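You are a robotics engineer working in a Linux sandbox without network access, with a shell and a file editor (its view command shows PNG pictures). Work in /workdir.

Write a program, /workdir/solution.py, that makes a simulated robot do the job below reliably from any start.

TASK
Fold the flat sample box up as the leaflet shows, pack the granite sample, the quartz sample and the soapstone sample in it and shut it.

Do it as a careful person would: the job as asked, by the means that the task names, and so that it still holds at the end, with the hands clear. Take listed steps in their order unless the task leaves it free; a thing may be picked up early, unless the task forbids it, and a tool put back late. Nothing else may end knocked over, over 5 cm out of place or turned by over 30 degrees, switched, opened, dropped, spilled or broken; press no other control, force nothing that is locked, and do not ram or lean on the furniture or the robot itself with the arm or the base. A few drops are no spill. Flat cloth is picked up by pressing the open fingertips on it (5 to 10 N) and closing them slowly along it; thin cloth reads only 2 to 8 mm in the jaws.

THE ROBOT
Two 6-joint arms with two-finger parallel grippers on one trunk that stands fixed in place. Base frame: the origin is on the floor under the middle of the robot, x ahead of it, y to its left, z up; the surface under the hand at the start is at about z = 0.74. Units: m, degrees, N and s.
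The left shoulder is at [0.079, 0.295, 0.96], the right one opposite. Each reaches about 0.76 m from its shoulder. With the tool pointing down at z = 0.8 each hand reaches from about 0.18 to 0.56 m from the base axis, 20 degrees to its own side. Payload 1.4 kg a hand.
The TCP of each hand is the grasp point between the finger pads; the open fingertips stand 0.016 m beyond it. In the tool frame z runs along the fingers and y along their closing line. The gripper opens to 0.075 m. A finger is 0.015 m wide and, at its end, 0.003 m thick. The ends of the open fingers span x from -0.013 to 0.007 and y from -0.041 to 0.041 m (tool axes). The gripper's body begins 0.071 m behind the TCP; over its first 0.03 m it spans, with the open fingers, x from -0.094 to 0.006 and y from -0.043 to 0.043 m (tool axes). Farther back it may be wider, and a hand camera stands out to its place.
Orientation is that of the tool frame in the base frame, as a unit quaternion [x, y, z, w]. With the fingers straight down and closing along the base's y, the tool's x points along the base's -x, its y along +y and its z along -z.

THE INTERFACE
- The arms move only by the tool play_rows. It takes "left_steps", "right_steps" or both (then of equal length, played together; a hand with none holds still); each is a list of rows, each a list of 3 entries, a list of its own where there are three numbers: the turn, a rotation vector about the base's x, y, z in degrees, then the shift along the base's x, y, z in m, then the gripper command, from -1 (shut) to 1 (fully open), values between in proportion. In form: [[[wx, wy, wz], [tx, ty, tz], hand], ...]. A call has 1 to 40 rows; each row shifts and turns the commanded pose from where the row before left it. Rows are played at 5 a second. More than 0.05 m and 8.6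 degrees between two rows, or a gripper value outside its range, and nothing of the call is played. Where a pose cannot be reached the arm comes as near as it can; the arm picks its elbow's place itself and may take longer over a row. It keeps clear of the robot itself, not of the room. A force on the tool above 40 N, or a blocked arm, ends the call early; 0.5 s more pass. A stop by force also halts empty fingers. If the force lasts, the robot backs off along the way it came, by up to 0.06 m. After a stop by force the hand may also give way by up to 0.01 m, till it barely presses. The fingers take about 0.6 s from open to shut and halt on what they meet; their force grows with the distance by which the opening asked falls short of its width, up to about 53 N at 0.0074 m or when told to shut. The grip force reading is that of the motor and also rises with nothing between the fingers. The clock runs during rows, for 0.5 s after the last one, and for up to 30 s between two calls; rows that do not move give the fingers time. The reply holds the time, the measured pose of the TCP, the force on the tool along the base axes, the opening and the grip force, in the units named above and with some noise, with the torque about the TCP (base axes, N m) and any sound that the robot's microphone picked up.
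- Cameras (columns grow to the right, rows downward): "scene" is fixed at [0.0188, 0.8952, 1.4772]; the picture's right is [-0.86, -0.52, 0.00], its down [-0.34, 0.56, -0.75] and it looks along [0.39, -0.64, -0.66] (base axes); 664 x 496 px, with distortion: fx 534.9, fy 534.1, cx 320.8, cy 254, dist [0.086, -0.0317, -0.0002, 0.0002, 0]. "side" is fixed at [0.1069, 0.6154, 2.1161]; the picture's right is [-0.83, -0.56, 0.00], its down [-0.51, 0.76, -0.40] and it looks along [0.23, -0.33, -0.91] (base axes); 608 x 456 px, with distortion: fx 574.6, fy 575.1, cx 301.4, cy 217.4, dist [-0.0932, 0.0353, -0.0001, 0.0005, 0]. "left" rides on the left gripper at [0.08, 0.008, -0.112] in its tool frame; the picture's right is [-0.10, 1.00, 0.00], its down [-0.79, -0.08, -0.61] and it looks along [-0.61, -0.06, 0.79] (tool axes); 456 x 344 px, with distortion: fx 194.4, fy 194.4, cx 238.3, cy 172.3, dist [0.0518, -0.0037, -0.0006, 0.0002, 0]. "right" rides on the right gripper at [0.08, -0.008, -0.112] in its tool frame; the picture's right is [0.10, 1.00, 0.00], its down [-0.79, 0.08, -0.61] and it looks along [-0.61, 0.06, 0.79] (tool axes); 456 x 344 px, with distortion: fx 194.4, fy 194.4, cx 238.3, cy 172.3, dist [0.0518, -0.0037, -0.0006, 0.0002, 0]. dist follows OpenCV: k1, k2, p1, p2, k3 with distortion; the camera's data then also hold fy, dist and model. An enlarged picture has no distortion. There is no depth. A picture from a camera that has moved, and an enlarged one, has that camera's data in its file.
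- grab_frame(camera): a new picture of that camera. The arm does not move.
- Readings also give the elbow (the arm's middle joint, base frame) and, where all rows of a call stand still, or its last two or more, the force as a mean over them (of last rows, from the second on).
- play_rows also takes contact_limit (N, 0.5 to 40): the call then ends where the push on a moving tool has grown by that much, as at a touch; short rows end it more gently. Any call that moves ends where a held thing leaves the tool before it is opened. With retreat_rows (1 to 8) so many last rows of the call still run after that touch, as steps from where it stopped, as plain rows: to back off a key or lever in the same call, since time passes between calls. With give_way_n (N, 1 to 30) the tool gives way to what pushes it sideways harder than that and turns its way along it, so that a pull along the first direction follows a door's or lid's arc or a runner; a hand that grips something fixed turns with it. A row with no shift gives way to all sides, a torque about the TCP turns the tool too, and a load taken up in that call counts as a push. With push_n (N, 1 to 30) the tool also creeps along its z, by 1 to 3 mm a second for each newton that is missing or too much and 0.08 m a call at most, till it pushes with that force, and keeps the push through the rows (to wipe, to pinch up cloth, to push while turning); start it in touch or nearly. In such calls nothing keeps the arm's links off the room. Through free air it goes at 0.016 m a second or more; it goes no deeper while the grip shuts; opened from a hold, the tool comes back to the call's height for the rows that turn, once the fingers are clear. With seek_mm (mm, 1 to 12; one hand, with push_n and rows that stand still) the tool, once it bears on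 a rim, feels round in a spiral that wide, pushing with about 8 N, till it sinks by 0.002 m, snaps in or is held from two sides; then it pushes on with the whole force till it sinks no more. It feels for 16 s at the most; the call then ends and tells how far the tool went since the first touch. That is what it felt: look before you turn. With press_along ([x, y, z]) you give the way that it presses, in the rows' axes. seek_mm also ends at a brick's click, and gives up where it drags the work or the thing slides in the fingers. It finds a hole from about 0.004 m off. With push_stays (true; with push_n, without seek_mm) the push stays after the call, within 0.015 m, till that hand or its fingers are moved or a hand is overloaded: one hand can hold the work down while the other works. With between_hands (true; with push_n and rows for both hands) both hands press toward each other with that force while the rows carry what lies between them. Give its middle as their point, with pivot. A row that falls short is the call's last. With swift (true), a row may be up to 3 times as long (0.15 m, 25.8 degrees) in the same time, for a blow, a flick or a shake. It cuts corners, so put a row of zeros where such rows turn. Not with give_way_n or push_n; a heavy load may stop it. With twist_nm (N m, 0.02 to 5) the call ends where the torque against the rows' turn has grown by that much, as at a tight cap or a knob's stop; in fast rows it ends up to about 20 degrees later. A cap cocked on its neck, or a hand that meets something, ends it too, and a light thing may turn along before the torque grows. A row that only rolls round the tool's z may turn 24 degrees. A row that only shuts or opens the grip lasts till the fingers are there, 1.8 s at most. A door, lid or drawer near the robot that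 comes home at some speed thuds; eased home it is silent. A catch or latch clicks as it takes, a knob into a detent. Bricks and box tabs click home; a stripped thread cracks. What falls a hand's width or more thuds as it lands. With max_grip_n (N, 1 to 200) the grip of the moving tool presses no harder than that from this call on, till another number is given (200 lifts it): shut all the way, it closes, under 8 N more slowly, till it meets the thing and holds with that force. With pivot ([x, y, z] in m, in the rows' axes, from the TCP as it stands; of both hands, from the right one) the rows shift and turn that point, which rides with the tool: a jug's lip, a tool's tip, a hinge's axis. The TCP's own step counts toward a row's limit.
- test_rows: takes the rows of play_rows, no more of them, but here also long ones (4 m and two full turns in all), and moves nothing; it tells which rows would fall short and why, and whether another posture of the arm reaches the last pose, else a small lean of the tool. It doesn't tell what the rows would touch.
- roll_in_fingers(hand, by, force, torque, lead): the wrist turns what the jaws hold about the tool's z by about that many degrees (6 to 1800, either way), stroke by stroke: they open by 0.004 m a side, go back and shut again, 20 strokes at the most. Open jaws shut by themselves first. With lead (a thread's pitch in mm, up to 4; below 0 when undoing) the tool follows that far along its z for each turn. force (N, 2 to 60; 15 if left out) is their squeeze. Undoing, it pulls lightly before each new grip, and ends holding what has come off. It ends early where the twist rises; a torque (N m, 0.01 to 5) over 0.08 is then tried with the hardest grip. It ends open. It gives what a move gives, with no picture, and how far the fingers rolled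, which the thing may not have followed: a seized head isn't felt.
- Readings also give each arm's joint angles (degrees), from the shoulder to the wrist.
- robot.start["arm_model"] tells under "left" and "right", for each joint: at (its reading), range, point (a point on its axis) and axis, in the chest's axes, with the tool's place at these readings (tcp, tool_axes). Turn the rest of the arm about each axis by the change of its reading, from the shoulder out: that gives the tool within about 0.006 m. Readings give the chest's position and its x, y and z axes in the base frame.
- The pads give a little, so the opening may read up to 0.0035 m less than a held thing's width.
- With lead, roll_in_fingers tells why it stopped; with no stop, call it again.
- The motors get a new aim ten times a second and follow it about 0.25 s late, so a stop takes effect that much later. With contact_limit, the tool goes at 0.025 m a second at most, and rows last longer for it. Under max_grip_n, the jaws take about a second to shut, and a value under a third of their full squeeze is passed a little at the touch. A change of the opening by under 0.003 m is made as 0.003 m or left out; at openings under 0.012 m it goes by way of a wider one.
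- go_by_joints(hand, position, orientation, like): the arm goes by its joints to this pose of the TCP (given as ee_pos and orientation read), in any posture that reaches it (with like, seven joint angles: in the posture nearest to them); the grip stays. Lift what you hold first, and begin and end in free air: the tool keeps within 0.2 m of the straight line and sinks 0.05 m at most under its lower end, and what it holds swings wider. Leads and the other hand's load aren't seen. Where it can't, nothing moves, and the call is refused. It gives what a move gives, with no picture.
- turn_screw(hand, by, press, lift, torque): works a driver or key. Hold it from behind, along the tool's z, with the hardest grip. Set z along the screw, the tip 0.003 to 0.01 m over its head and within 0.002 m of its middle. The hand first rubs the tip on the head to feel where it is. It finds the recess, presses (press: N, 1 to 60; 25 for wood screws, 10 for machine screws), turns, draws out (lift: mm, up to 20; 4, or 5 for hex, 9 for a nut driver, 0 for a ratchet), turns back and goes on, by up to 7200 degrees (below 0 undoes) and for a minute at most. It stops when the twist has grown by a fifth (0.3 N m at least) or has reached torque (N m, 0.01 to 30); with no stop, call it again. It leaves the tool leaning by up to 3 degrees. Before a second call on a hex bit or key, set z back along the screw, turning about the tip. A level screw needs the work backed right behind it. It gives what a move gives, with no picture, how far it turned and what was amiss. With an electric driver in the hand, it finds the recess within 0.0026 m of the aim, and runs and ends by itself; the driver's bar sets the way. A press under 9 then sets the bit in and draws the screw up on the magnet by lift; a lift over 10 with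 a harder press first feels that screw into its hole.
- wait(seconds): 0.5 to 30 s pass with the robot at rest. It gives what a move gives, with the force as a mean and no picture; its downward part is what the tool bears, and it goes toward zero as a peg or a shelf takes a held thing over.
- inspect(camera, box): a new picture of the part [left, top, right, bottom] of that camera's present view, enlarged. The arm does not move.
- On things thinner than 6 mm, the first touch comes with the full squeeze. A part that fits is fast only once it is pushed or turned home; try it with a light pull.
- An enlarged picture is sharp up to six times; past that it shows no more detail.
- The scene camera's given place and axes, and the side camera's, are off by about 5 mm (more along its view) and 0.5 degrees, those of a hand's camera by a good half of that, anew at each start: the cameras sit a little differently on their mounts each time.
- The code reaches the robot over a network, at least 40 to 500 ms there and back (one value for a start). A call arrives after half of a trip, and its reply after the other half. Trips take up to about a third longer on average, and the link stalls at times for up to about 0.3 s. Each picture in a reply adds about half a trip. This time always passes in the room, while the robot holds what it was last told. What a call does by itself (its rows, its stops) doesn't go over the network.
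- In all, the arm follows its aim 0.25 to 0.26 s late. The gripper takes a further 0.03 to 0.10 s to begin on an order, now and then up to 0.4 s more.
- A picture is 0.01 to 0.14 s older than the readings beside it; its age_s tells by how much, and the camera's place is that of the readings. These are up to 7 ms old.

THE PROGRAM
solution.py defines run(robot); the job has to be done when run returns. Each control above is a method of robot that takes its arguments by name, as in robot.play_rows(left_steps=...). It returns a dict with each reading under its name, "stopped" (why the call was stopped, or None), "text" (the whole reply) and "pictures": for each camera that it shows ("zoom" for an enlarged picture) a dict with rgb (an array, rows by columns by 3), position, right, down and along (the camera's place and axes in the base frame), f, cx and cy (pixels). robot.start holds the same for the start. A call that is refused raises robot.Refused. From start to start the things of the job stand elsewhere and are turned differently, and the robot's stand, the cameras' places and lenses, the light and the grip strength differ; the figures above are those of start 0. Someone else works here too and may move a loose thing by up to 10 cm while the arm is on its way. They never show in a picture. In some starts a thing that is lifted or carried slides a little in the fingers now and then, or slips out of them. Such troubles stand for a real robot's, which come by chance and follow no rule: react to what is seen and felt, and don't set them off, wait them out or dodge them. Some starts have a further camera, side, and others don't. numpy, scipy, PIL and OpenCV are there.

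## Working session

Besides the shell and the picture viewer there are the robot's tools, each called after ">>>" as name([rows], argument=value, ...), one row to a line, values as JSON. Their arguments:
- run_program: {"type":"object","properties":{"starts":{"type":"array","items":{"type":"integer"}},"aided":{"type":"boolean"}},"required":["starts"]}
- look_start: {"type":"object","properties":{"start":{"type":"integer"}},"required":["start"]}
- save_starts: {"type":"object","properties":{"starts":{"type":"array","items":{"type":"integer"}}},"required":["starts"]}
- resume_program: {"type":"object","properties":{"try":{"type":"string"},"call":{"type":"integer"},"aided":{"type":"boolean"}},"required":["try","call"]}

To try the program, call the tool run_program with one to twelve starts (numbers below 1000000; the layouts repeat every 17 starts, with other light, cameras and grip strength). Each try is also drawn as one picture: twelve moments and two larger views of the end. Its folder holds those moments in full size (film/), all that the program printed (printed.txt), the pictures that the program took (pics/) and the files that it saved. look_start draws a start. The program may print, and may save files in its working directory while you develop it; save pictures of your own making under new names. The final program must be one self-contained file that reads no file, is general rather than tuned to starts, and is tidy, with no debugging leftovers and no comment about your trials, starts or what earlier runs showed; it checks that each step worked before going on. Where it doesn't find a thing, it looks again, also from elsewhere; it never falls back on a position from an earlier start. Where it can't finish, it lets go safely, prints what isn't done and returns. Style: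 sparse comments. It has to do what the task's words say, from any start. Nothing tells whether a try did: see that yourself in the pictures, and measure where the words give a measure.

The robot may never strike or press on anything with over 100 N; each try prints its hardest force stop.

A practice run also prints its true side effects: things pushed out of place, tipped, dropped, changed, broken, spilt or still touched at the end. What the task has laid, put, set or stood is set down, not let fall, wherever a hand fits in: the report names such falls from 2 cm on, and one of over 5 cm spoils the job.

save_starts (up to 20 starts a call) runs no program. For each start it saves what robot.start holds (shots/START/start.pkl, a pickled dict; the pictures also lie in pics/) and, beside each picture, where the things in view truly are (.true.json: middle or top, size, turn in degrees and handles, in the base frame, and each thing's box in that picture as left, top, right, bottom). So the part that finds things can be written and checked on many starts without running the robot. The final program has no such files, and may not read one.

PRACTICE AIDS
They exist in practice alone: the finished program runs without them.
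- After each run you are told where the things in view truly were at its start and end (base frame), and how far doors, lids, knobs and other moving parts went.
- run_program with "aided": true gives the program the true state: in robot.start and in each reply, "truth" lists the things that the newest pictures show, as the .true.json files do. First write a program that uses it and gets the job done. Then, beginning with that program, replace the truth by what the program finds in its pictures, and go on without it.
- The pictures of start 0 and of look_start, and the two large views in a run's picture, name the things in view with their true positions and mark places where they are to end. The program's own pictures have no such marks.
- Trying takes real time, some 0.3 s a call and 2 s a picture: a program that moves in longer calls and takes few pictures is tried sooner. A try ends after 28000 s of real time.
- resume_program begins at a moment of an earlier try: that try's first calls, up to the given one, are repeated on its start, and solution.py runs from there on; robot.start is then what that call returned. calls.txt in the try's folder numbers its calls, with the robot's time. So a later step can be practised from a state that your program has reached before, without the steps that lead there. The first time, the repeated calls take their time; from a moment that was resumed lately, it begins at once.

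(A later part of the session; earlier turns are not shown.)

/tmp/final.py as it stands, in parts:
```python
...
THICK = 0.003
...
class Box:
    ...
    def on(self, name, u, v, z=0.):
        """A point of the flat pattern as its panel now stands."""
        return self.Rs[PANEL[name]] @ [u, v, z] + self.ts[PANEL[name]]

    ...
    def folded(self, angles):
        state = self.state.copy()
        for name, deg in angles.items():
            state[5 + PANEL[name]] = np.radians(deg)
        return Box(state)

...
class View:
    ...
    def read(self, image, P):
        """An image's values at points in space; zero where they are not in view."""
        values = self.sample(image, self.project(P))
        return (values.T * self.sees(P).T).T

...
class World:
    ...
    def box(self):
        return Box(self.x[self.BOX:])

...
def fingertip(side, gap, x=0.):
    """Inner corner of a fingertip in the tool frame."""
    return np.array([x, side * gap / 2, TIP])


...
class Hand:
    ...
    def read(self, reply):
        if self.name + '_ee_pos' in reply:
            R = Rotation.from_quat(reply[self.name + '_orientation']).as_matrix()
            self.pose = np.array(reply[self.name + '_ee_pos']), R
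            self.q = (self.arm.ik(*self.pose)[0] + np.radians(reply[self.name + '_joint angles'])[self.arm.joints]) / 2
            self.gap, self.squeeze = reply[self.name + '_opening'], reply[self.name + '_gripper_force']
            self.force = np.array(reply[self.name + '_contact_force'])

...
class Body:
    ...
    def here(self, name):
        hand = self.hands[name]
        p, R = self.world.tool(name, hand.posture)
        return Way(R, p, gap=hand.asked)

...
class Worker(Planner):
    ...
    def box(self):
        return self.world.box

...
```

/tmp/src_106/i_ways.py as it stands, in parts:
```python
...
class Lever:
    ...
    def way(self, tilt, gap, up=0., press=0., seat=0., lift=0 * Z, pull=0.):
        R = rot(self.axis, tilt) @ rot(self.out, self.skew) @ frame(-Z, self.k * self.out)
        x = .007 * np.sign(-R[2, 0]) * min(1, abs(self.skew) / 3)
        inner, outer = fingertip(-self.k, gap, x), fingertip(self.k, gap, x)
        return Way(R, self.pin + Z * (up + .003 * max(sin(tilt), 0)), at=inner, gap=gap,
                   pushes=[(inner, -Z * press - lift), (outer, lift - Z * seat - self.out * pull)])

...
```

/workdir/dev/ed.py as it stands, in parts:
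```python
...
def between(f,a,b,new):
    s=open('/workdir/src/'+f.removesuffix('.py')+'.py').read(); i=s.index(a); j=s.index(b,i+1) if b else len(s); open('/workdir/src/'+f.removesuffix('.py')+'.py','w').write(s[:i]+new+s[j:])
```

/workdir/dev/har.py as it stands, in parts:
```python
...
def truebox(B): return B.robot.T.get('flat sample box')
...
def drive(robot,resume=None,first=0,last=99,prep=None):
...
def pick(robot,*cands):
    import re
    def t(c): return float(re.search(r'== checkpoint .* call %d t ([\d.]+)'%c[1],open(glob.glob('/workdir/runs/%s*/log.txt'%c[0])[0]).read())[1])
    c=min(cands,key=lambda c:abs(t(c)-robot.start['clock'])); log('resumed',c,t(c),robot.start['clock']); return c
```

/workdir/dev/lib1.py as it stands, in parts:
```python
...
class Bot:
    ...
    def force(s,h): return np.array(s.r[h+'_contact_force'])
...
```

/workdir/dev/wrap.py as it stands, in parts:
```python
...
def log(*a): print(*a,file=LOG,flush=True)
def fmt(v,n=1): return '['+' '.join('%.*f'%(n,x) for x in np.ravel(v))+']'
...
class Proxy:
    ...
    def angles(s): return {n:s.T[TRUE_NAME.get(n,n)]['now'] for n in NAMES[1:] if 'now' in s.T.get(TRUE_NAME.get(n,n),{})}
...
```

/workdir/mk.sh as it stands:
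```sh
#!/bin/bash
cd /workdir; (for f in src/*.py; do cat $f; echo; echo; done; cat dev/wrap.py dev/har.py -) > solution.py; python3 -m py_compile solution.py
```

```bash
cd /workdir && for r in runs/08[4-9]_* runs/09* runs/106_*; do if grep -q squeezed $r/log.txt; then echo "## $r $(grep -m1 '^front' $r/log.txt | sed 's/np.float64//g')"; grep -E "squeezed|drawn|SOUND" $r/log.txt | sed 's/np.float64//g; s/tip //; s/SOUND heard://' | head -4 | cut -c1-80 | tr '\n' '|'; echo; fi; done
```

```text
## runs/084_start2 front (15, -1) ('right', 0.074, 43, 1) 0.72
  squeezed #310 [-6 -73 18] gap 9.1 sq 57 F [1 0 0] 90 70 109|  drawn #313 [-9 -79 8] gap 9.1 sq 15 F [-1 1 22] 90 79 101|   #329  click, click|
## runs/084_start5 front (15, -1) ('right', 0.074, 43, 1) 0.78
  squeezed #346 [-3 -77 17] gap 17.0 sq 39 F [3 0 7] 88 85 79|  squeezed #353 [-0 -80 8] gap 8.6 sq 47 F [3 1 6] 90 71 110|   #356  click, click|  drawn #356 [-4 -82 7] gap 9.2 sq 15 F [1 -2 27] 90 80 100|
## runs/084_start6 front (10, -1) ('right', 0.064, 43, 1) 0.85
  squeezed #659 [-8 -81 19] gap 0.0 sq 42 F [3 1 -2] 0 1 1|
## runs/084_start7 front (10, -1) ('right', 0.074, 38, 1) 0.88
  squeezed #250 [-5 -76 18] gap 9.7 sq 56 F [2 -1 7] 90 70 107|  squeezed #258 [-4 -79 10] gap 8.5 sq 56 F [2 4 15] 90 70 110|   #260  click, click|  drawn #261 [-3 -81 0] gap 9.0 sq 15 F [-1 0 28] 90 81 100|
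## runs/084_start8 front (10, -1) ('right', 0.052, 38, 1) 0.90
  squeezed #345 [-1 -78 14] gap 8.8 sq 51 F [4 3 4] 90 70 110|  drawn #348 [-4 -80 5] gap 9.0 sq 14 F [-1 -2 23] 90 73 107|  squeezed #415 [-1 -71 42] gap 23.5 sq 46 F [6 1 21] 91 -8 122|  squeezed #537 [4 -68 34] gap 30.6 sq 51 F [4 1 18] 91 -1 121|
## runs/084_start9 front (15, -1) ('right', 0.074, 38, 1) 0.85
  squeezed #358 [-2 -79 13] gap 9.0 sq 46 F [3 1 0] 90 70 110|  drawn #361 [-3 -82 8] gap 9.0 sq 14 F [-1 -1 22] 90 74 106|   #377  click, click|
## runs/088_start10 front (10, -1) ('right', 0.055, 44, 1) 0.75
  squeezed #239 [-2 -81 19] gap 8.6 sq 60 F [6 2 8] 90 70 110|   #241  click, click|  drawn #241 [-5 -83 5] gap 9.2 sq 11 F [-2 -2 27] 90 80 100|
## runs/089_start5 front (15, -1) ('right', 0.055, 50, 1) 0.54
  squeezed #269 [-3 -75 16] gap 14.6 sq 37 F [3 1 3] 89 77 91|  squeezed #277 [-1 -79 9] gap 8.6 sq 55 F [1 2 2] 90 72 108|   #279  click, click|  drawn #279 [-5 -79 7] gap 9.4 sq 9 F [-1 -2 27] 90 81 100|
## runs/097_start0 front (10, -1) ('right', 0.055, 44, 1) 0.75
  squeezed #283 [-0 -78 14] gap 9.4 sq 53 F [4 1 3] 90 70 108|   #285  click, click|  drawn #285 [-3 -83 5] gap 9.4 sq 10 F [-2 -4 27] 90 81 99|
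## runs/097_start10 front (10, -1) ('right', 0.055, 44, 1) 0.75
  squeezed #278 [-4 -80 18] gap 8.6 sq 60 F [3 1 8] 90 70 110|  drawn #280 [-6 -82 4] gap 9.2 sq 10 F [-2 -3 27] 90 79 102|  drawn #288 [-3 -81 5] gap 9.0 sq 14 F [-3 -2 27] 90 78 103|  drawn #296 [-4 -81 5] gap 9.2 sq 13 F [-3 -2 26] 90 80 100|
## runs/097_start11 front (10, -1) ('right', 0.045, 44, 1) 0.82
  squeezed #288 [1 -80 15] gap 8.6 sq 47 F [0 1 1] 90 71 109|  drawn #290 [-3 -82 6] gap 9.1 sq 14 F [-1 -3 28] 90 75 105|  drawn #298 [-4 -81 9] gap 9.4 sq 24 F [-1 -2 29] 90 77 103|  drawn #304 [-5 -80 7] gap 9.2 sq 9 F [-3 -3 27] 90 78 103|
## runs/097_start12 front (10, -1) ('right', 0.055, 38, 1) 0.79
  squeezed #238 [-1 -78 18] gap 8.7 sq 55 F [3 3 7] 90 70 110|  drawn #240 [-4 -80 4] gap 9.2 sq 13 F [-1 0 28] 90 80 101|   #246  click, click|
## runs/097_start13 front (15, -1) ('right', 0.055, 44, 1) 0.75
  squeezed #241 [-3 -78 21] gap 9.5 sq 52 F [2 2 11] 90 70 108|  drawn #243 [-4 -80 7] gap 9.2 sq 9 F [-0 -2 28] 90 74 106|  drawn #249 [-2 -80 7] gap 9.2 sq 14 F [-2 -0 28] 90 79 101|   #255  click, click|
## runs/097_start14 front (10, -1) ('right', 0.055, 38, 1) 0.79
  squeezed #329 [-0 -76 23] gap 16.3 sq 44 F [5 1 11] 88 92 68|  squeezed #337 [-1 -79 11] gap 8.5 sq 48 F [3 2 13] 90 70 110|   #339  click, click|  drawn #339 [-3 -81 3] gap 9.2 sq 10 F [1 -1 37] 90 82 99|
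## runs/097_start15 front (10, -1) ('right', 0.055, 50, 1) 0.51
  squeezed #276 [5 -80 11] gap 8.9 sq 59 F [1 3 -3] 90 76 104|   #278  click, click|  drawn #278 [2 -83 6] gap 9.1 sq 14 F [-3 -2 28] 90 81 99|
## runs/097_start16 front (15, -1) ('right', 0.055, 44, 1) 0.55
  squeezed #253 [-3 -78 20] gap 9.5 sq 52 F [3 3 9] 90 70 108|  drawn #255 [-4 -82 6] gap 9.2 sq 9 F [-3 -2 26] 90 72 108|   #261  click, click|  drawn #261 [-2 -81 15] gap 9.2 sq 21 F [-1 0 31] 90 80 101|
## runs/097_start4 front (15, -1) ('right', 0.045, 44, 1) 0.82
  squeezed #297 [-11 -81 20] gap 8.8 sq 59 F [3 3 7] 90 70 110|  drawn #299 [-14 -80 10] gap 9.1 sq 14 F [3 -0 30] 90 74 107|  drawn #307 [-7 -78 11] gap 9.1 sq 25 F [4 2 30] 90 76 104|  drawn #315 [-3 -79 11] gap 8.8 sq 25 F [5 0 32] 90 77 103|
## runs/097_start6 front (10, -1) ('right', 0.055, 44, 1) 0.75
  squeezed #523 [-5 -78 17] gap 9.5 sq 56 F [6 2 4] 90 70 108|  drawn #525 [-6 -80 6] gap 9.2 sq 11 F [0 -3 28] 90 75 105|   #530  click, click|  drawn #530 [-2 -79 8] gap 9.2 sq 26 F [-0 0 28] 90 80 100|
## runs/097_start8 front (10, -1) ('right', 0.055, 38, 1) 0.79
  squeezed #249 [-4 -80 14] gap 9.0 sq 25 F [4 3 2] 90 70 110|  drawn #251 [-6 -82 11] gap 9.0 sq 26 F [-1 -3 31] 90 77 104|  drawn #257 [-2 -82 5] gap 9.0 sq 14 F [-3 -2 25] 90 80 101|   #262  click, click|
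## runs/106_start10948 front (10, -1) ('right', 0.045, 44, 1) 0.82
  squeezed #262 [-2 -78 16] gap 9.7 sq 53 F [3 2 7] 90 70 108|  squeezed #270 [-2 -81 8] gap 8.6 sq 52 F [2 1 4] 90 70 111|  drawn #272 [-3 -83 2] gap 9.0 sq 14 F [-3 -4 28] 90 78 102|   #280  click, click|
## runs/106_start17379 front (15, -1) ('right', 0.055, 50, 1) 0.51
  squeezed #270 [0 -72 44] gap 9.9 sq 45 F [4 2 24] 91 100 45|  squeezed #339 [4 -70 36] gap 20.0 sq 46 F [5 2 18] 91 11 124|  squeezed #347 [2 -78 5] gap 8.5 sq 55 F [0 3 0] 90 64 116|  drawn #349 [-1 -79 6] gap 9.0 sq 14 F [0 -0 28] 90 64 115|
## runs/106_start2042 front (15, -1) ('right', 0.045, 50, 1) 0.55
  squeezed #285 [-3 -73 32] gap 13.5 sq 57 F [6 4 18] 88 98 60|  squeezed #293 [-3 -71 15] gap 16.7 sq 45 F [4 5 25] 88 85 79|   #306  thud|  squeezed #368 [-1 -77 48] gap 15.7 sq 57 F [7 1 26] 86 -2 120|
## runs/106_start25002 front (10, -1) ('right', 0.055, 38, 1) 0.79
  squeezed #285 [-1 -74 16] gap 16.2 sq 46 F [4 1 7] 88 84 80|  squeezed #293 [-2 -78 9] gap 8.6 sq 55 F [0 2 3] 90 70 110|   #295  click, click|  drawn #295 [-5 -80 6] gap 9.2 sq 10 F [-4 -1 28] 90 81 99|
## runs/106_start43405 front (15, -1) ('right', 0.055, 50, 1) 0.38
  squeezed #280 [-1 -70 18] gap 15.6 sq 44 F [1 2 7] 88 80 87|  squeezed #288 [3 -78 7] gap 8.6 sq 59 F [2 4 -0] 90 73 107|   #290  click, click|  drawn #290 [-0 -79 11] gap 9.4 sq 11 F [3 0 33] 90 80 100|
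## runs/106_start45430 front (10, -1) ('right', 0.055, 44, 1) 0.75
  squeezed #299 [1 -74 18] gap 15.4 sq 49 F [6 0 6] 88 82 83|  squeezed #307 [0 -79 8] gap 8.6 sq 47 F [-1 1 1] 90 72 108|   #309  click, click|  drawn #309 [-2 -81 6] gap 9.2 sq 10 F [0 -1 28] 90 82 99|
## runs/106_start48125 front (10, -1) ('right', 0.045, 50, 1) 0.58
  squeezed #347 [-2 -76 14] gap 9.5 sq 60 F [3 7 2] 90 70 108|   #349  click, click|  drawn #349 [-5 -80 7] gap 9.2 sq 11 F [-3 -2 27] 90 82 99|  drawn #418 [-160 369 28] gap 59.6 sq 0 F [5 3 0] |
```

```bash
cd /workdir && python3 - <<'E'
exec(open('/workdir/dev/ed.py').read())
between('src/i_ways.py','LIFT = [','LEAVE = [','''LIFT = [(-179, .6, 8, 55, 0, -6), (-173, .6, 8, 55, 7.5, -6), (-173, 1, 8, 55, 7.5, 0), (-172, 8, 8, 55, 7.5, .6),
        (-169, 20, 10, 55, 7.5, .6), (-160, 38, 16, 55, 6.3, .3), (-146, 55, 22, 55, 4.6, .3), (-131, 66, 24, 55, 3.5, .5)]
''')
E
grep -n -A4 "^LIFT" src/i_ways.py; cat dev/ed.py
cat > /tmp/roll_tr.py <<'E'
def trace(B,h,i,miss,extra):
    if sys._getframe(2).f_code.co_name in TRACE:
        H=B.hands[h]; box=B.box; R=box.R; a=B.robot.angles(); w=B.here(h); way=sys._getframe(1).f_locals['part'][-1]
        def tips(w,g): return sorted((((w.p+w.R@fingertip(s,g)-box.p)@R*1000)[1:] for s in(1,-1)),key=lambda c:c[0])
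        tb=box.folded({n:a[n] for n in('front','top','inner')})
        loc=lambda n,v: ((tb.on(n,0,v,-THICK/2)-box.p)@R*1000)[1:]
        log('  ~%2d'%i,'ask',*[fmt(c,0) for c in tips(way,way.gap)],'is',*[fmt(c,0) for c in tips(w,H.gap)],'sq %.0f'%H.squeeze,'x',fmt((extra@R)[1:]),'F',fmt((H.force@R)[1:],0),fmt([a[n] for n in('front','top','inner')],0),'apex',fmt(loc('front',-.1253),0),'edge',fmt(loc('inner',-.173),0),'box',fmt(((np.array(truebox(B)['centre'])-box.p)@R*1000)[:2],1))
E
(cat /tmp/roll_tr.py; cat <<'E'
STRICT=True; TRACE={'roll_front'}
def run(robot): drive(robot,pick(robot,('106_start17379',194),('106_start2042',209),('106_start17824',177)),3,3)
E
) | ./mk.sh
```

```text
109:LIFT = [(-179, .6, 12, 55, 0, -6), (-173, .6, 12, 55, 6, -6), (-173, 1, 12, 55, 5, 0), (-172, 8, 14, 55, 5, .6),
110-        (-169, 20, 18, 55, 4.8, .6), (-160, 38, 22, 55, 4.5, .3), (-146, 55, 24, 55, 4, .3), (-131, 66, 24, 55, 3.5, .5)]
111-LEAVE = [(-150, 62, 24, 55, 1, 0), (-165, 70, 24, 55, 0, 0), (-200, 75, 24, 55, 0, 0)]
112-
113-# Angles of front, top and inner wall; tilt; pushes across and along the inner wall; play of the jaws; backing push.
def sub(f,a,b,n=1):
    s=open('/workdir/src/'+f.removesuffix('.py')+'.py').read(); assert s.count(a)>=1,(f,a); assert n is None or s.count(a)==n,(f,a,s.count(a)); open('/workdir/src/'+f.removesuffix('.py')+'.py','w').write(s.replace(a,b))
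def between(f,a,b,new):
    s=open('/workdir/src/'+f.removesuffix('.py')+'.py').read(); i=s.index(a); j=s.index(b,i+1) if b else len(s); open('/workdir/src/'+f.removesuffix('.py')+'.py','w').write(s[:i]+new+s[j:])Traceback (most recent call last):
  File "<stdin>", line 2, in <module>
  File "<string>", line 4, in between
FileNotFoundError: [Errno 2] No such file or directory: '/workdir/src/src/i_ways.py'
```

>>> resume_program(try="106_start17379", call=194, aided=true)

```text
start 17379: the program ran to its end; ended at 502 s after 79 calls; force stops 0; side effects: sample box is still touched; sample box front is still touched; sample box inner is still touched; sample box right side is still touched; picture: runs/110_start17379/film.png
truly, at the start (base frame, m): flat sample box middle [0.427, 0.203, 0.741], turned -82.0 degrees; granite sample middle [0.448, -0.008, 0.764], turned -106.0 degrees; flat sample box inside top [0.429, 0.203, 0.743], turned -82.0 degrees; quartz sample middle [0.424, -0.082, 0.764], turned -111.0 degrees; soapstone sample middle [0.4, -0.156, 0.764], turned -107.0 degrees; stone sample board middle [0.424, -0.082, 0.747], turned -108.0 degrees; flat sample box right front ear middle [0.339, 0.072, 0.741], turned to -0.0 degrees (shut 90.0, open 0.0); flat sample box wall top middle [0.3, 0.186, 0.741], turned to -0.0 degrees (shut 90.0, open 0.0); flat sample box inner wall middle [0.276, 0.183, 0.741], turned to 0.0 degrees (shut 90.0, open 0.0); flat sample box front wall middle [0.325, 0.189, 0.741], turned to -0.0 degrees (shut 90.0, open 0.0); flat sample box right side middle [0.443, 0.086, 0.741], turned to 0.0 degrees (shut 90.0, open 0.0); flat sample box left front ear middle [0.307, 0.306, 0.741], turned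 to -0.0 degrees (shut 90.0, open 0.0); flat sample box left side middle [0.411, 0.32, 0.741], turned to 0.0 degrees (shut 90.0, open 0.0); flat sample box right back ear middle [0.545, 0.1, 0.741], turned to 0.0 degrees (shut 90.0, open 0.0); flat sample box back wall middle [0.53, 0.217, 0.741], turned to -0.0 degrees (shut 90.0, open 0.0); scrap tray middle [0.65, -0.145, 0.753], turned -90.0 degrees
truly, at the end (base frame, m): flat sample box middle [0.377, 0.364, 0.741], turned 179.0 degrees; granite sample middle [0.448, -0.008, 0.764], turned -106.0 degrees; flat sample box inside top [0.377, 0.362, 0.743], turned 179.0 degrees; quartz sample middle [0.424, -0.082, 0.764], turned -111.0 degrees; soapstone sample middle [0.4, -0.157, 0.764], turned -107.0 degrees; flat sample box wall top middle [0.378, 0.443, 0.784], turned to 97.9 degrees (shut 90.0, open 0.0); flat sample box inner wall middle [0.378, 0.431, 0.764], turned to 59.5 degrees (shut 90.0, open 0.0); flat sample box front wall middle [0.378, 0.446, 0.763], turned to 88.5 degrees (shut 90.0, open 0.0); flat sample box right back ear middle [0.304, 0.286, 0.762], turned to 88.3 degrees (shut 90.0, open 0.0); flat sample box right side middle [0.281, 0.365, 0.763], turned to 91.3 degrees (shut 90.0, open 0.0); flat sample box right front ear middle [0.309, 0.443, 0.762], turned to 89.5 degrees (shut 90.0, open 0.0); flat sample box left front ear middle [0.448, 0.441, 0.763], turned to 89.5 degrees (shut 90.0, open 0.0); flat sample box back wall middle [0.375, 0.261, 0.742], turned to 0.0 degrees (shut 90.0, open 0.0); flat sample box left side middle [0.473, 0.363, 0.763], turned to 90.0 degrees (shut 90.0, open 0.0); flat sample box left back ear middle [0.448, 0.284, 0.763], turned to 87.6 degrees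 (shut 90.0, open 0.0); flat sample box right lid wing middle [0.266, 0.161, 0.742], turned to 0.0 degrees (shut 90.0, open 0.0)
truly, parts that move: flat sample box right front ear turns from 90 (shut) to 0 (open) degrees: -0 at the start, -19 to 150.6 on the way, 89.5 at the end; flat sample box wall top turns from 90 (shut) to 0 (open) degrees: -0 at the start, -0 to 98.7 on the way, 97.9 at the end; flat sample box inner wall turns from 90 (shut) to 0 (open) degrees: 0 at the start, 0 to 59.5 on the way, 59.5 at the end; flat sample box front wall turns from 90 (shut) to 0 (open) degrees: -0 at the start, -0 to 91.6 on the way, 88.5 at the end; flat sample box right side turns from 90 (shut) to 0 (open) degrees: 0 at the start, 0 to 143.1 on the way, 91.3 at the end; flat sample box left front ear turns from 90 (shut) to 0 (open) degrees: -0 at the start, -24.1 to 153.8 on the way, 89.5 at the end; flat sample box left side turns from 90 (shut) to 0 (open) degrees: 0 at the start, 0 to 144.8 on the way, 90 at the end; flat sample box right back ear turns from 90 (shut) to 0 (open) degrees: 0 at the start, -19 to 157.5 on the way, 88.3 at the end
STRICT
```

```bash
cd /workdir; ./lg 110 260
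```

```text
#### 110_start17379
resumed ('106_start17379', 194) 385.8 386.2
bench [0.371 0.366 -180.000] 0.58 cost 0.45 
drag left ('right', 0, 0, -1) 3 3 [0.012 0.013 0.552]
front (15, -1) ('right', 0.055, 50, 1) 0.51
  propped #214 tip [69 41 19] gap 55.2 sq 0 F [2 1 14] 76 89
  lifted #229 tip [-1 -108 78] gap 55.4 sq 1 F [-3 -7 -0] 43 10 9
  ~ 0 ask [-160 31] [-160 31] is [-163 26] [-163 26] sq 42 x [0.0 0.0] F [-4 -1] [23 1 1] apex [-122 17] edge [-166 37] box [-2.3 -1.3]
  ~ 2 ask [-153 43] [-153 43] is [-152 44] [-152 44] sq 42 x [0.1 0.8] F [-6 -2] [34 4 3] apex [-119 25] edge [-155 56] box [-2.3 -1.3]
  ~ 4 ask [-145 54] [-145 54] is [-143 54] [-143 54] sq 42 x [0.0 0.7] F [-7 -2] [40 6 5] apex [-116 29] edge [-146 66] box [-2.3 -1.3]
  ~ 6 ask [-137 62] [-137 62] is [-134 62] [-134 62] sq 42 x [-0.2 0.7] F [-5 -2] [47 7 6] apex [-112 33] edge [-137 74] box [-2.3 -1.3]
  ~ 8 ask [-127 70] [-127 70] is [-123 69] [-123 69] sq 42 x [-0.5 1.0] F [-5 1] [56 7 6] apex [-107 37] edge [-125 81] box [-2.3 -1.3]
  ~10 ask [-116 75] [-116 75] is [-112 74] [-112 74] sq 42 x [-0.8 1.3] F [-5 -1] [64 7 6] apex [-102 40] edge [-114 87] box [-2.3 -1.3]
  ~12 ask [-104 79] [-104 79] is [-103 79] [-103 79] sq 41 x [-1.1 1.7] F [-6 -2] [71 7 6] apex [-97 43] edge [-103 90] box [-2.3 -1.3]
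  ~14 ask [-92 82] [-92 82] is [-92 81] [-92 81] sq 42 x [-1.2 1.8] F [-5 1] [79 7 6] apex [-91 44] edge [-90 92] box [-2.3 -1.3]
  ~16 ask [-81 82] [-81 82] is [-80 82] [-80 82] sq 42 x [-1.1 2.0] F [-4 -0] [88 7 6] apex [-85 45] edge [-77 93] box [-2.3 -1.3]
  ~18 ask [-75 81] [-74 81] is [-73 81] [-73 81] sq 41 x [-1.1 2.0] F [-5 2] [91 10 8] apex [-82 45] edge [-68 91] box [-2.3 -1.3]
  ~20 ask [-75 78] [-68 79] is [-75 79] [-67 80] sq 0 x [-1.2 2.0] F [-5 3] [91 13 11] apex [-82 45] edge [-63 90] box [-3.2 1.7]
  ~22 ask [-79 74] [-63 76] is [-79 75] [-63 77] sq 0 x [-1.3 1.8] F [-1 6] [91 15 12] apex [-82 45] edge [-60 88] box [-4.2 3.7]
  ~24 ask [-84 68] [-59 72] is [-89 69] [-65 73] sq 0 x [-1.4 1.5] F [-0 4] [91 16 11] apex [-82 45] edge [-60 89] box [-4.2 4.7]
  ~26 ask [-87 62] [-55 67] is [-98 65] [-66 69] sq 0 x [-0.9 1.4] F [-1 6] [92 17 11] apex [-82 45] edge [-59 88] box [-4.2 4.7]
  ~28 ask [-90 55] [-51 62] is [-101 60] [-62 66] sq 0 x [-0.0 0.8] F [-2 9] [92 28 11] apex [-82 45] edge [-51 83] box [-4.2 4.7]
  ~30 ask [-91 48] [-49 57] is [-95 48] [-54 57] sq 0 x [0.8 -0.4] F [-1 8] [92 57 12] apex [-82 45] edge [-36 64] box [-4.2 4.7]
  ~32 ask [-91 41] [-47 52] is [-96 42] [-52 52] sq 0 x [1.2 -0.2] F [-3 9] [92 71 11] apex [-82 45] edge [-33 53] box [-4.2 4.7]
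  ~34 ask [-91 35] [-45 46] is [-97 41] [-52 51] sq 0 x [1.5 -0.2] F [-5 12] [92 74 11] apex [-82 45] edge [-33 51] box [-4.2 4.7]
  ~36 ask [-88 32] [-44 41] is [-98 41] [-53 49] sq 0 x [2.1 -1.7] F [-6 13] [91 81 11] apex [-82 45] edge [-33 45] box [-4.2 4.7]
  ~38 ask [-86 29] [-46 36] is [-95 41] [-53 48] sq 0 x [1.6 -2.5] F [-4 16] [91 84 11] apex [-82 45] edge [-33 43] box [-4.2 4.7]
  ~40 ask [-85 26] [-47 31] is [-89 41] [-53 46] sq 1 x [1.0 -2.8] F [-3 18] [91 89 11] apex [-82 45] edge [-33 39] box [-4.2 4.7]
  ~42 ask [-84 23] [-50 27] is [-87 42] [-53 46] sq 1 x [0.5 -2.9] F [-3 19] [91 89 11] apex [-82 45] edge [-33 38] box [-4.2 4.7]
  ~44 ask [-83 21] [-53 23] is [-84 43] [-53 46] sq 1 x [0.1 -2.9] F [-2 21] [91 89 12] apex [-82 45] edge [-33 38] box [-4.2 4.7]
  ~46 ask [-83 18] [-57 20] is [-78 43] [-53 46] sq 1 x [-0.1 -2.9] F [0 26] [91 89 12] apex [-82 45] edge [-33 38] box [-4.2 4.7]
  ~48 ask [-82 16] [-61 17] is [-77 43] [-54 45] sq 17 x [-0.2 -2.9] F [-1 27] [91 89 13] apex [-82 45] edge [-34 37] box [-4.2 4.7]
  ~50 ask [-82 14] [-66 15] is [-77 43] [-55 45] sq 32 x [-0.3 -2.9] F [0 28] [91 87 20] apex [-82 45] edge [-34 34] box [-4.2 4.7]
  ~52 ask [-81 14] [-71 14] is [-78 41] [-66 42] sq 10 x [-0.3 -2.9] F [4 23] [89 99 49] apex [-84 45] edge [-52 10] box [-4.2 4.7]
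  ~54 ask [-81 13] [-74 14] is [-78 40] [-68 41] sq 33 x [-0.3 -2.9] F [3 22] [89 99 58] apex [-84 45] edge [-58 7] box [-4.2 4.7]
  squeezed #270 tip [-2 -74 41] gap 10.6 sq 55 F [5 4 22] 88 98 59
   settle #273 lock_front [3.4 -5.7 19.1]
TROUBLE the left hand has come down on something
   at #273 front=88 top=98 inner=60 left=90 lfe=90 lbe=88 right=91 rfe=90 rbe=88
end front=88 top=98 inner=60 left=90 lfe=90 lbe=88 right=91 rfe=90 rbe=88
```

```bash
cd /workdir && python3 - <<'E'
exec(open('/workdir/dev/ed.py').read())
between('i_ways','LIFT = [','LEAVE = [','''LIFT = [(-179, .6, 8, 55, 0, -6), (-173, .6, 8, 55, 7.5, -6), (-173, 1, 8, 55, 7.5, 0), (-172, 8, 8, 55, 7.5, .6),
        (-169, 20, 10, 55, 7.5, .6), (-160, 38, 16, 55, 6.3, .3), (-146, 55, 22, 55, 4.6, .3), (-131, 66, 24, 55, 3.5, .5)]
''')
E
cat > /tmp/roll_tr.py <<'E'
def trace(B,h,i,miss,extra):
    if sys._getframe(2).f_code.co_name in TRACE or sys._getframe(1).f_code.co_name in TRACE:
        H=B.hands[h]; box=B.box; R=box.R; a=B.robot.angles(); w=B.here(h); way=sys._getframe(1).f_locals['part'][-1]
        def tips(w,g): return sorted((((w.p+w.R@fingertip(s,g)-box.p)@R*1000)[1:] for s in(1,-1)),key=lambda c:c[0])
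        tb=box.folded({n:a[n] for n in('front','top','inner')})
        loc=lambda n,v: ((tb.on(n,0,v,-THICK/2)-box.p)@R*1000)[1:]
        hold=(B.here('right').tip-B.hold[1].tip)@R*1000
        log('  ~%2d'%i,'ask',*[fmt(c,0) for c in tips(way,way.gap)],'is',*[fmt(c,0) for c in tips(w,H.gap)],'sq %.0f'%H.squeeze,'x',fmt((extra@R)[1:]),'F',fmt((H.force@R)[1:],0),fmt([a[n] for n in('front','top','inner')],0),'e',fmt(loc('inner',-.173),0),'box %.1f'%((np.array(truebox(B)['centre'])-box.p)@R*1000)[1],'hold',fmt(hold[:2]))
E
(cat /tmp/roll_tr.py; cat <<'E'
STRICT=True; TRACE={'roll_front'}
def run(robot): drive(robot,pick(robot,('106_start17379',194),('106_start2042',209),('106_start17824',177)),3,3)
E
) | ./mk.sh
```

```text
(no output)
```

>>> resume_program(try="106_start17824", call=177, aided=true)

```text
start 17824: the program ran to its end; ended at 525 s after 117 calls; force stops 0; side effects: none; picture: runs/111_start17824/film.png
truly, at the start (base frame, m): flat sample box middle [0.424, 0.182, 0.741], turned -85.0 degrees; granite sample middle [0.473, -0.099, 0.764], turned 10.0 degrees; flat sample box inside top [0.426, 0.183, 0.743], turned -85.0 degrees; quartz sample middle [0.55, -0.088, 0.764], turned 5.0 degrees; soapstone sample middle [0.627, -0.077, 0.764], turned 9.0 degrees; flat sample box wall top middle [0.297, 0.171, 0.741], turned to -0.0 degrees (shut 90.0, open 0.0); flat sample box inner wall middle [0.272, 0.168, 0.741], turned to -0.0 degrees (shut 90.0, open 0.0); flat sample box front wall middle [0.322, 0.173, 0.741], turned to -0.0 degrees (shut 90.0, open 0.0); flat sample box right front ear middle [0.33, 0.055, 0.741], turned to -0.0 degrees (shut 90.0, open 0.0); flat sample box left front ear middle [0.309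, 0.29, 0.741], turned to -0.0 degrees (shut 90.0, open 0.0); flat sample box right side middle [0.435, 0.065, 0.741], turned to 0.0 degrees (shut 90.0, open 0.0); flat sample box left side middle [0.414, 0.3, 0.741], turned to 0.0 degrees (shut 90.0, open 0.0); flat sample box back wall middle [0.527, 0.192, 0.741], turned to -0.0 degrees (shut 90.0, open 0.0); flat sample box right back ear middle [0.537, 0.075, 0.741], turned to 0.0 degrees (shut 90.0, open 0.0); flat sample box left back ear middle [0.516, 0.309, 0.741], turned to 0.0 degrees (shut 90.0, open 0.0); flat sample box lid middle [0.625, 0.201, 0.741], turned to 0.0 degrees (shut 90.0, open 0.0)
truly, at the end (base frame, m): flat sample box middle [0.389, 0.331, 0.742], turned -180.0 degrees; granite sample middle [0.473, -0.099, 0.764], turned 10.0 degrees; flat sample box inside top [0.389, 0.329, 0.743], turned -180.0 degrees; quartz sample middle [0.55, -0.088, 0.764], turned 5.0 degrees; soapstone sample middle [0.627, -0.077, 0.764], turned 9.0 degrees; flat sample box wall top middle [0.389, 0.409, 0.784], turned to 90.9 degrees (shut 90.0, open 0.0); flat sample box inner wall middle [0.389, 0.405, 0.763], turned to 88.1 degrees (shut 90.0, open 0.0); flat sample box front wall middle [0.389, 0.412, 0.763], turned to 89.3 degrees (shut 90.0, open 0.0); flat sample box left front ear middle [0.459, 0.409, 0.763], turned to 89.5 degrees (shut 90.0, open 0.0); flat sample box right front ear middle [0.319, 0.409, 0.763], turned to 89.5 degrees (shut 90.0, open 0.0); flat sample box left side middle [0.486, 0.331, 0.763], turned to 89.3 degrees (shut 90.0, open 0.0); flat sample box right side middle [0.292, 0.33, 0.763], turned to 89.3 degrees (shut 90.0, open 0.0); flat sample box left back ear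 middle [0.462, 0.251, 0.763], turned to 86.8 degrees (shut 90.0, open 0.0); flat sample box right back ear middle [0.317, 0.251, 0.763], turned to 86.6 degrees (shut 90.0, open 0.0); flat sample box back wall middle [0.39, 0.227, 0.742], turned to 0.0 degrees (shut 90.0, open 0.0); flat sample box lid middle [0.39, 0.129, 0.742], turned to -0.0 degrees (shut 90.0, open 0.0)
truly, parts that move: flat sample box wall top turns from 90 (shut) to 0 (open) degrees: -0 at the start, -0.9 to 90.9 on the way, 90.9 at the end; flat sample box inner wall turns from 90 (shut) to 0 (open) degrees: -0 at the start, -0.5 to 110.3 on the way, 88.1 at the end; flat sample box front wall turns from 90 (shut) to 0 (open) degrees: -0 at the start, -0 to 90.7 on the way, 89.3 at the end; flat sample box right front ear turns from 90 (shut) to 0 (open) degrees: -0 at the start, -0 to 90.5 on the way, 89.5 at the end; flat sample box left front ear turns from 90 (shut) to 0 (open) degrees: -0 at the start, -0 to 99.6 on the way, 89.5 at the end; flat sample box right side turns from 90 (shut) to 0 (open) degrees: 0 at the start, 0 to 92.1 on the way, 89.3 at the end; flat sample box left side turns from 90 (shut) to 0 (open) degrees: 0 at the start, 0 to 89.3 on the way, 89.3 at the end; flat sample box back wall turns from 90 (shut) to 0 (open) degrees: -0 at the start, -0 to -0 on the way, 0 at the end
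DONE
```

>>> resume_program(try="106_start17379", call=194, aided=true)

```text
start 17379: the program ran to its end; ended at 548 s after 105 calls; force stops 0; side effects: none; picture: runs/112_start17379/film.png
truly, at the start (base frame, m): flat sample box middle [0.427, 0.203, 0.741], turned -82.0 degrees; granite sample middle [0.448, -0.008, 0.764], turned -106.0 degrees; flat sample box inside top [0.429, 0.203, 0.743], turned -82.0 degrees; quartz sample middle [0.424, -0.082, 0.764], turned -111.0 degrees; soapstone sample middle [0.4, -0.156, 0.764], turned -107.0 degrees; stone sample board middle [0.424, -0.082, 0.747], turned -108.0 degrees; flat sample box right front ear middle [0.339, 0.072, 0.741], turned to -0.0 degrees (shut 90.0, open 0.0); flat sample box wall top middle [0.3, 0.186, 0.741], turned to -0.0 degrees (shut 90.0, open 0.0); flat sample box inner wall middle [0.276, 0.183, 0.741], turned to 0.0 degrees (shut 90.0, open 0.0); flat sample box front wall middle [0.325, 0.189, 0.741], turned to -0.0 degrees (shut 90.0, open 0.0); flat sample box right side middle [0.443, 0.086, 0.741], turned to 0.0 degrees (shut 90.0, open 0.0); flat sample box left front ear middle [0.307, 0.306, 0.741], turned to -0.0 degrees (shut 90.0, open 0.0); flat sample box left side middle [0.411, 0.32, 0.741], turned to 0.0 degrees (shut 90.0, open 0.0); flat sample box right back ear middle [0.545, 0.1, 0.741], turned to 0.0 degrees (shut 90.0, open 0.0); flat sample box back wall middle [0.53, 0.217, 0.741], turned to -0.0 degrees (shut 90.0, open 0.0); scrap tray middle [0.65, -0.145, 0.753], turned -90.0 degrees
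truly, at the end (base frame, m): flat sample box middle [0.375, 0.364, 0.742], turned -180.0 degrees; granite sample middle [0.448, -0.008, 0.764], turned -106.0 degrees; flat sample box inside top [0.375, 0.363, 0.743], turned -180.0 degrees; quartz sample middle [0.424, -0.082, 0.764], turned -111.0 degrees; soapstone sample middle [0.4, -0.157, 0.764], turned -107.0 degrees; flat sample box wall top middle [0.375, 0.443, 0.784], turned to 93.9 degrees (shut 90.0, open 0.0); flat sample box inner wall middle [0.375, 0.439, 0.763], turned to 85.1 degrees (shut 90.0, open 0.0); flat sample box front wall middle [0.375, 0.446, 0.763], turned to 89.3 degrees (shut 90.0, open 0.0); flat sample box left front ear middle [0.444, 0.443, 0.763], turned to 89.5 degrees (shut 90.0, open 0.0); flat sample box right front ear middle [0.305, 0.442, 0.763], turned to 89.5 degrees (shut 90.0, open 0.0); flat sample box left side middle [0.472, 0.365, 0.763], turned to 89.7 degrees (shut 90.0, open 0.0); flat sample box right side middle [0.279, 0.364, 0.763], turned to 90.0 degrees (shut 90.0, open 0.0); flat sample box left back ear middle [0.448, 0.286, 0.763], turned to 87.6 degrees (shut 90.0, open 0.0); flat sample box right back ear middle [0.304, 0.285, 0.763], turned to 88.3 degrees (shut 90.0, open 0.0); flat sample box back wall middle [0.376, 0.261, 0.741], turned to -0.0 degrees (shut 90.0, open 0.0); flat sample box lid middle [0.377, 0.163, 0.741], turned to 0.0 degrees (shut 90.0, open 0.0)
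truly, parts that move: flat sample box right front ear turns from 90 (shut) to 0 (open) degrees: -0 at the start, -0 to 109.8 on the way, 89.5 at the end; flat sample box wall top turns from 90 (shut) to 0 (open) degrees: -0 at the start, -0 to 97.5 on the way, 93.9 at the end; flat sample box inner wall turns from 90 (shut) to 0 (open) degrees: 0 at the start, 0 to 107.4 on the way, 85.1 at the end; flat sample box front wall turns from 90 (shut) to 0 (open) degrees: -0 at the start, -0 to 91.5 on the way, 89.3 at the end; flat sample box right side turns from 90 (shut) to 0 (open) degrees: 0 at the start, 0 to 90.9 on the way, 90 at the end; flat sample box left front ear turns from 90 (shut) to 0 (open) degrees: -0 at the start, -0 to 107.7 on the way, 89.5 at the end; flat sample box left side turns from 90 (shut) to 0 (open) degrees: 0 at the start, 0 to 91.9 on the way, 89.7 at the end; flat sample box right back ear turns from 90 (shut) to 0 (open) degrees: 0 at the start, 0 to 88.5 on the way, 88.3 at the end
DONE
```

```bash
cd /workdir; ./lg 111 200 | grep -v "~ [0-9] \|~1[0-4]"; ./lg 112 200 | grep -v "~ [0-9] \|~1[0-4]" | head -24
```

```text
#### 111_start17824
resumed ('106_start17824', 177) 344.3 344.4
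front (10, -1) ('right', 0.055, 38, 1) 0.64
  propped #185 tip [71 46 16] gap 55.9 sq 4 F [3 2 15] 78 92
  look #187 le 0.75  [-2 -12 -0]   
  look #189 le 0.79  [-2 -12 -1]   
  lifted #197 tip [7 -83 80] gap 55.4 sq 0 F [-1 -1 -0] 2 -1 -0
  look #200 lesc 0.81  [-3 -11 -0] 7/2 -6/-1 -5/-0 sc 75 74 [0 0 0] OFF top=-6
  look #202 le 0.64  [-2 -11 -0]   
  lifted #213 tip [2 -103 78] gap 55.6 sq 1 F [-3 -6 -1] 48 10 8
  look #216 lesc 0.79  [-4 -10 1] 21/20 -2/1 -1/1 sc 79 79 [20 0 0] 
  ~16 ask [-79 82] [-79 82] is [-76 81] [-76 81] sq 40 x [-0.7 1.0] F [-5 -0] [91 7 6] e [-73 92] box -10.2 hold [3.8 -3.4]
  ~18 ask [-75 80] [-73 80] is [-76 79] [-74 79] sq 0 x [-1.0 1.4] F [-5 1] [91 10 8] e [-68 91] box -10.2 hold [3.8 -2.8]
  ~20 ask [-76 77] [-67 78] is [-77 76] [-69 77] sq 0 x [-0.9 1.7] F [-3 4] [91 15 12] e [-61 89] box -10.2 hold [4.0 -2.4]
  ~22 ask [-80 73] [-62 75] is [-83 73] [-65 75] sq 0 x [-0.7 2.0] F [-2 5] [91 20 13] e [-57 86] box -10.2 hold [3.3 -2.7]
  ~24 ask [-84 67] [-58 71] is [-82 66] [-56 70] sq 0 x [-0.4 1.9] F [-0 5] [91 36 14] e [-46 78] box -10.2 hold [3.3 -2.8]
  ~26 ask [-88 60] [-54 66] is [-87 62] [-53 68] sq 0 x [-0.6 2.4] F [1 4] [91 41 13] e [-44 75] box -10.2 hold [3.8 -2.8]
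  ~28 ask [-91 53] [-51 61] is [-91 57] [-51 66] sq 0 x [-0.7 2.0] F [0 7] [91 43 16] e [-41 72] box -10.2 hold [2.8 -2.5]
  ~30 ask [-91 46] [-49 56] is [-90 46] [-48 56] sq 1 x [-0.6 0.7] F [0 7] [91 57 21] e [-35 58] box -10.2 hold [2.8 -2.6]
  ~32 ask [-91 40] [-47 50] is [-92 39] [-47 50] sq 0 x [-0.7 0.8] F [1 7] [91 66 22] e [-34 50] box -10.2 hold [3.0 -2.6]
  ~34 ask [-90 34] [-45 45] is [-92 34] [-46 45] sq 1 x [-0.7 1.2] F [-1 9] [90 68 29] e [-34 43] box -10.2 hold [3.2 -2.5]
  ~36 ask [-88 31] [-45 40] is [-92 30] [-48 39] sq 0 x [-0.5 1.3] F [-1 4] [89 72 40] e [-37 33] box -10.2 hold [2.7 -2.5]
  ~38 ask [-86 28] [-46 35] is [-91 27] [-51 34] sq 1 x [-0.2 1.7] F [1 6] [89 74 48] e [-40 27] box -10.2 hold [3.0 -2.1]
  ~40 ask [-85 25] [-48 30] is [-90 27] [-52 32] sq 1 x [0.3 2.0] F [-1 6] [89 75 51] e [-42 24] box -10.2 hold [3.6 -2.5]
  ~42 ask [-84 23] [-51 26] is [-84 24] [-51 28] sq 1 x [0.7 1.6] F [-1 5] [88 76 55] e [-44 21] box -10.2 hold [3.2 -2.1]
  ~44 ask [-83 20] [-54 22] is [-85 22] [-56 25] sq 1 x [0.7 0.9] F [1 6] [88 77 65] e [-49 16] box -10.2 hold [3.6 -2.6]
   #249 play_rows STOP stopped in row 2 (left hand): the held thing left the tool {}
  ~46 ask [-82 18] [-58 19] is [-84 21] [-60 23] sq 3 x [0.9 0.1] F [-0 1] [88 79 71] e [-54 12] box -10.2 hold [4.8 3.5]
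   #250 play_rows STOP stopped in row 13 (left hand): the held thing left the tool {}
  ~48 ask [-82 16] [-62 17] is [-84 19] [-61 20] sq 2 x [1.0 -1.2] F [0 1] [88 77 77] e [-56 11] box -10.2 hold [4.2 2.9]
   #251 play_rows STOP stopped in row 16 (left hand): the held thing left the tool {}
  ~50 ask [-82 14] [-67 15] is [-83 17] [-64 18] sq 2 x [1.0 -2.4] F [1 2] [88 78 82] e [-61 8] box -11.2 hold [4.0 1.8]
   #252 play_rows STOP stopped in row 8 (left hand): the held thing left the tool {}
  ~52 ask [-81 13] [-72 14] is [-84 17] [-68 18] sq 4 x [0.6 -2.7] F [0 1] [88 79 88] e [-65 7] box -11.2 hold [4.2 1.8]
  ~54 ask [-81 13] [-74 14] is [-84 17] [-74 17] sq 19 x [0.3 -2.8] F [1 7] [90 70 108] e [-73 6] box -11.2 hold [4.5 -6.3]
  squeezed #254 tip [-2 -79 17] gap 8.9 sq 50 F [6 3 7] 90 70 110
  drawn #256 tip [-4 -83 4] gap 9.2 sq 13 F [-2 -3 28] 90 77 104
  drawn #261 tip [-2 -82 5] gap 9.2 sq 14 F [-3 -1 27] 90 79 101
  drawn #267 tip [-1 -82 15] gap 8.9 sq 31 F [2 -1 34] 90 77 104
  drawn #272 tip [-3 -82 5] gap 9.2 sq 12 F [-3 -2 28] 90 79 101
  look #277 lesc 0.61  [-4 -10 0] 90/90 88/77 92/102 sc 77 80 [90 90 90] 
  look #283 le 0.59  [-5 -11 0]   
   #288 play_rows   {'heard': 'click, click'}
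   #288 SOUND heard: click, click
   landed [2.2 1.7 -0.3]
     seen [0.7 -0.3 -0.3]
  seated #290 tip [-1 -72 44] gap 40.2 sq 0 F [-2 -1 33] 91 91 88
  look #294 lesc 0.54  [-3 -12 0] 89/89 88/91 90/88 sc 148 148 [90 90 90] 
== checkpoint 3 fold the front wall (244s) call 294 t 524.8 | front=89 top=91 inner=88 left=89 lfe=90 lbe=87 right=89 rfe=90 rbe=87
end front=89 top=91 inner=88 left=89 lfe=90 lbe=87 right=89 rfe=90 rbe=87
#### 112_start17379
resumed ('106_start17379', 194) 385.8 386.2
bench [0.371 0.366 -180.000] 0.58 cost 0.45 
drag left ('right', 0, 0, -1) 3 3 [0.012 0.013 0.552]
front (15, -1) ('right', 0.055, 50, 1) 0.51
  propped #214 tip [68 43 19] gap 55.2 sq 1 F [2 2 14] 76 91
  lifted #229 tip [-3 -107 78] gap 55.4 sq 2 F [-2 -6 1] 40 10 8
  ~16 ask [-82 82] [-82 82] is [-78 80] [-78 80] sq 42 x [-0.5 0.3] F [-4 0] [88 7 6] e [-77 93] box 1.0 hold [-0.3 -11.2]
  ~18 ask [-75 81] [-75 81] is [-72 80] [-72 80] sq 42 x [-0.8 0.8] F [-4 1] [91 9 7] e [-70 92] box 1.0 hold [-0.5 -11.4]
  ~20 ask [-74 78] [-69 79] is [-74 78] [-68 78] sq 0 x [-1.1 1.0] F [-7 3] [91 14 11] e [-63 89] box 1.0 hold [-0.8 -11.4]
  ~22 ask [-79 74] [-64 76] is [-77 74] [-62 76] sq 0 x [-1.1 1.2] F [-1 5] [91 20 13] e [-56 86] box 1.0 hold [-0.6 -11.1]
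  ~24 ask [-83 69] [-59 72] is [-82 70] [-57 74] sq 0 x [-1.2 1.0] F [0 5] [92 28 13] e [-51 83] box 1.0 hold [-0.6 -11.4]
  ~26 ask [-87 63] [-55 68] is [-83 62] [-52 68] sq 0 x [-1.4 0.5] F [0 5] [91 42 13] e [-43 74] box 1.0 hold [-0.0 -10.4]
  ~28 ask [-90 55] [-52 63] is [-87 55] [-50 63] sq 0 x [-1.6 0.6] F [1 6] [91 52 13] e [-39 68] box 1.0 hold [0.3 -9.9]
  ~30 ask [-91 48] [-49 58] is [-89 50] [-48 59] sq 1 x [-1.8 0.5] F [1 6] [91 59 13] e [-36 62] box 1.0 hold [0.2 -9.6]
  ~32 ask [-91 42] [-47 52] is [-89 40] [-46 51] sq 2 x [-1.9 -0.1] F [1 7] [91 74 13] e [-34 50] box 1.0 hold [0.1 -9.9]
  ~34 ask [-91 35] [-45 47] is [-92 31] [-45 43] sq 2 x [-2.0 0.3] F [2 6] [90 89 12] e [-34 39] box 1.0 hold [-0.3 -7.8]
  ~36 ask [-89 32] [-44 42] is [-91 33] [-47 42] sq 2 x [-1.9 1.6] F [2 6] [90 90 12] e [-34 38] box 1.0 hold [-0.1 -7.6]
  ~38 ask [-87 29] [-45 37] is [-89 34] [-47 42] sq 2 x [-1.6 1.2] F [1 9] [90 90 12] e [-35 38] box 1.0 hold [0.1 -6.9]
  ~40 ask [-85 26] [-47 32] is [-84 35] [-47 41] sq 2 x [-1.4 -0.9] F [2 13] [90 90 14] e [-35 37] box 1.0 hold [-0.2 -6.4]
  ~42 ask [-84 23] [-50 27] is [-81 36] [-46 41] sq 3 x [-0.8 -2.6] F [1 16] [90 89 18] e [-35 35] box 1.0 hold [-0.1 -5.4]
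  ~44 ask [-83 21] [-53 24] is [-81 35] [-49 39] sq 13 x [-0.4 -2.8] F [0 17] [89 86 28] e [-37 31] box 1.0 hold [-0.5 -5.8]
  ~46 ask [-83 18] [-57 20] is [-82 18] [-58 19] sq 2 x [-0.3 -2.9] F [0 8] [89 98 55] e [-55 9] box 1.0 hold [-0.8 -7.0]
  ~48 ask [-82 16] [-61 17] is [-81 15] [-59 17] sq 3 x [-0.3 -2.7] F [-1 9] [89 97 60] e [-58 7] box 1.0 hold [-1.1 -7.1]
```

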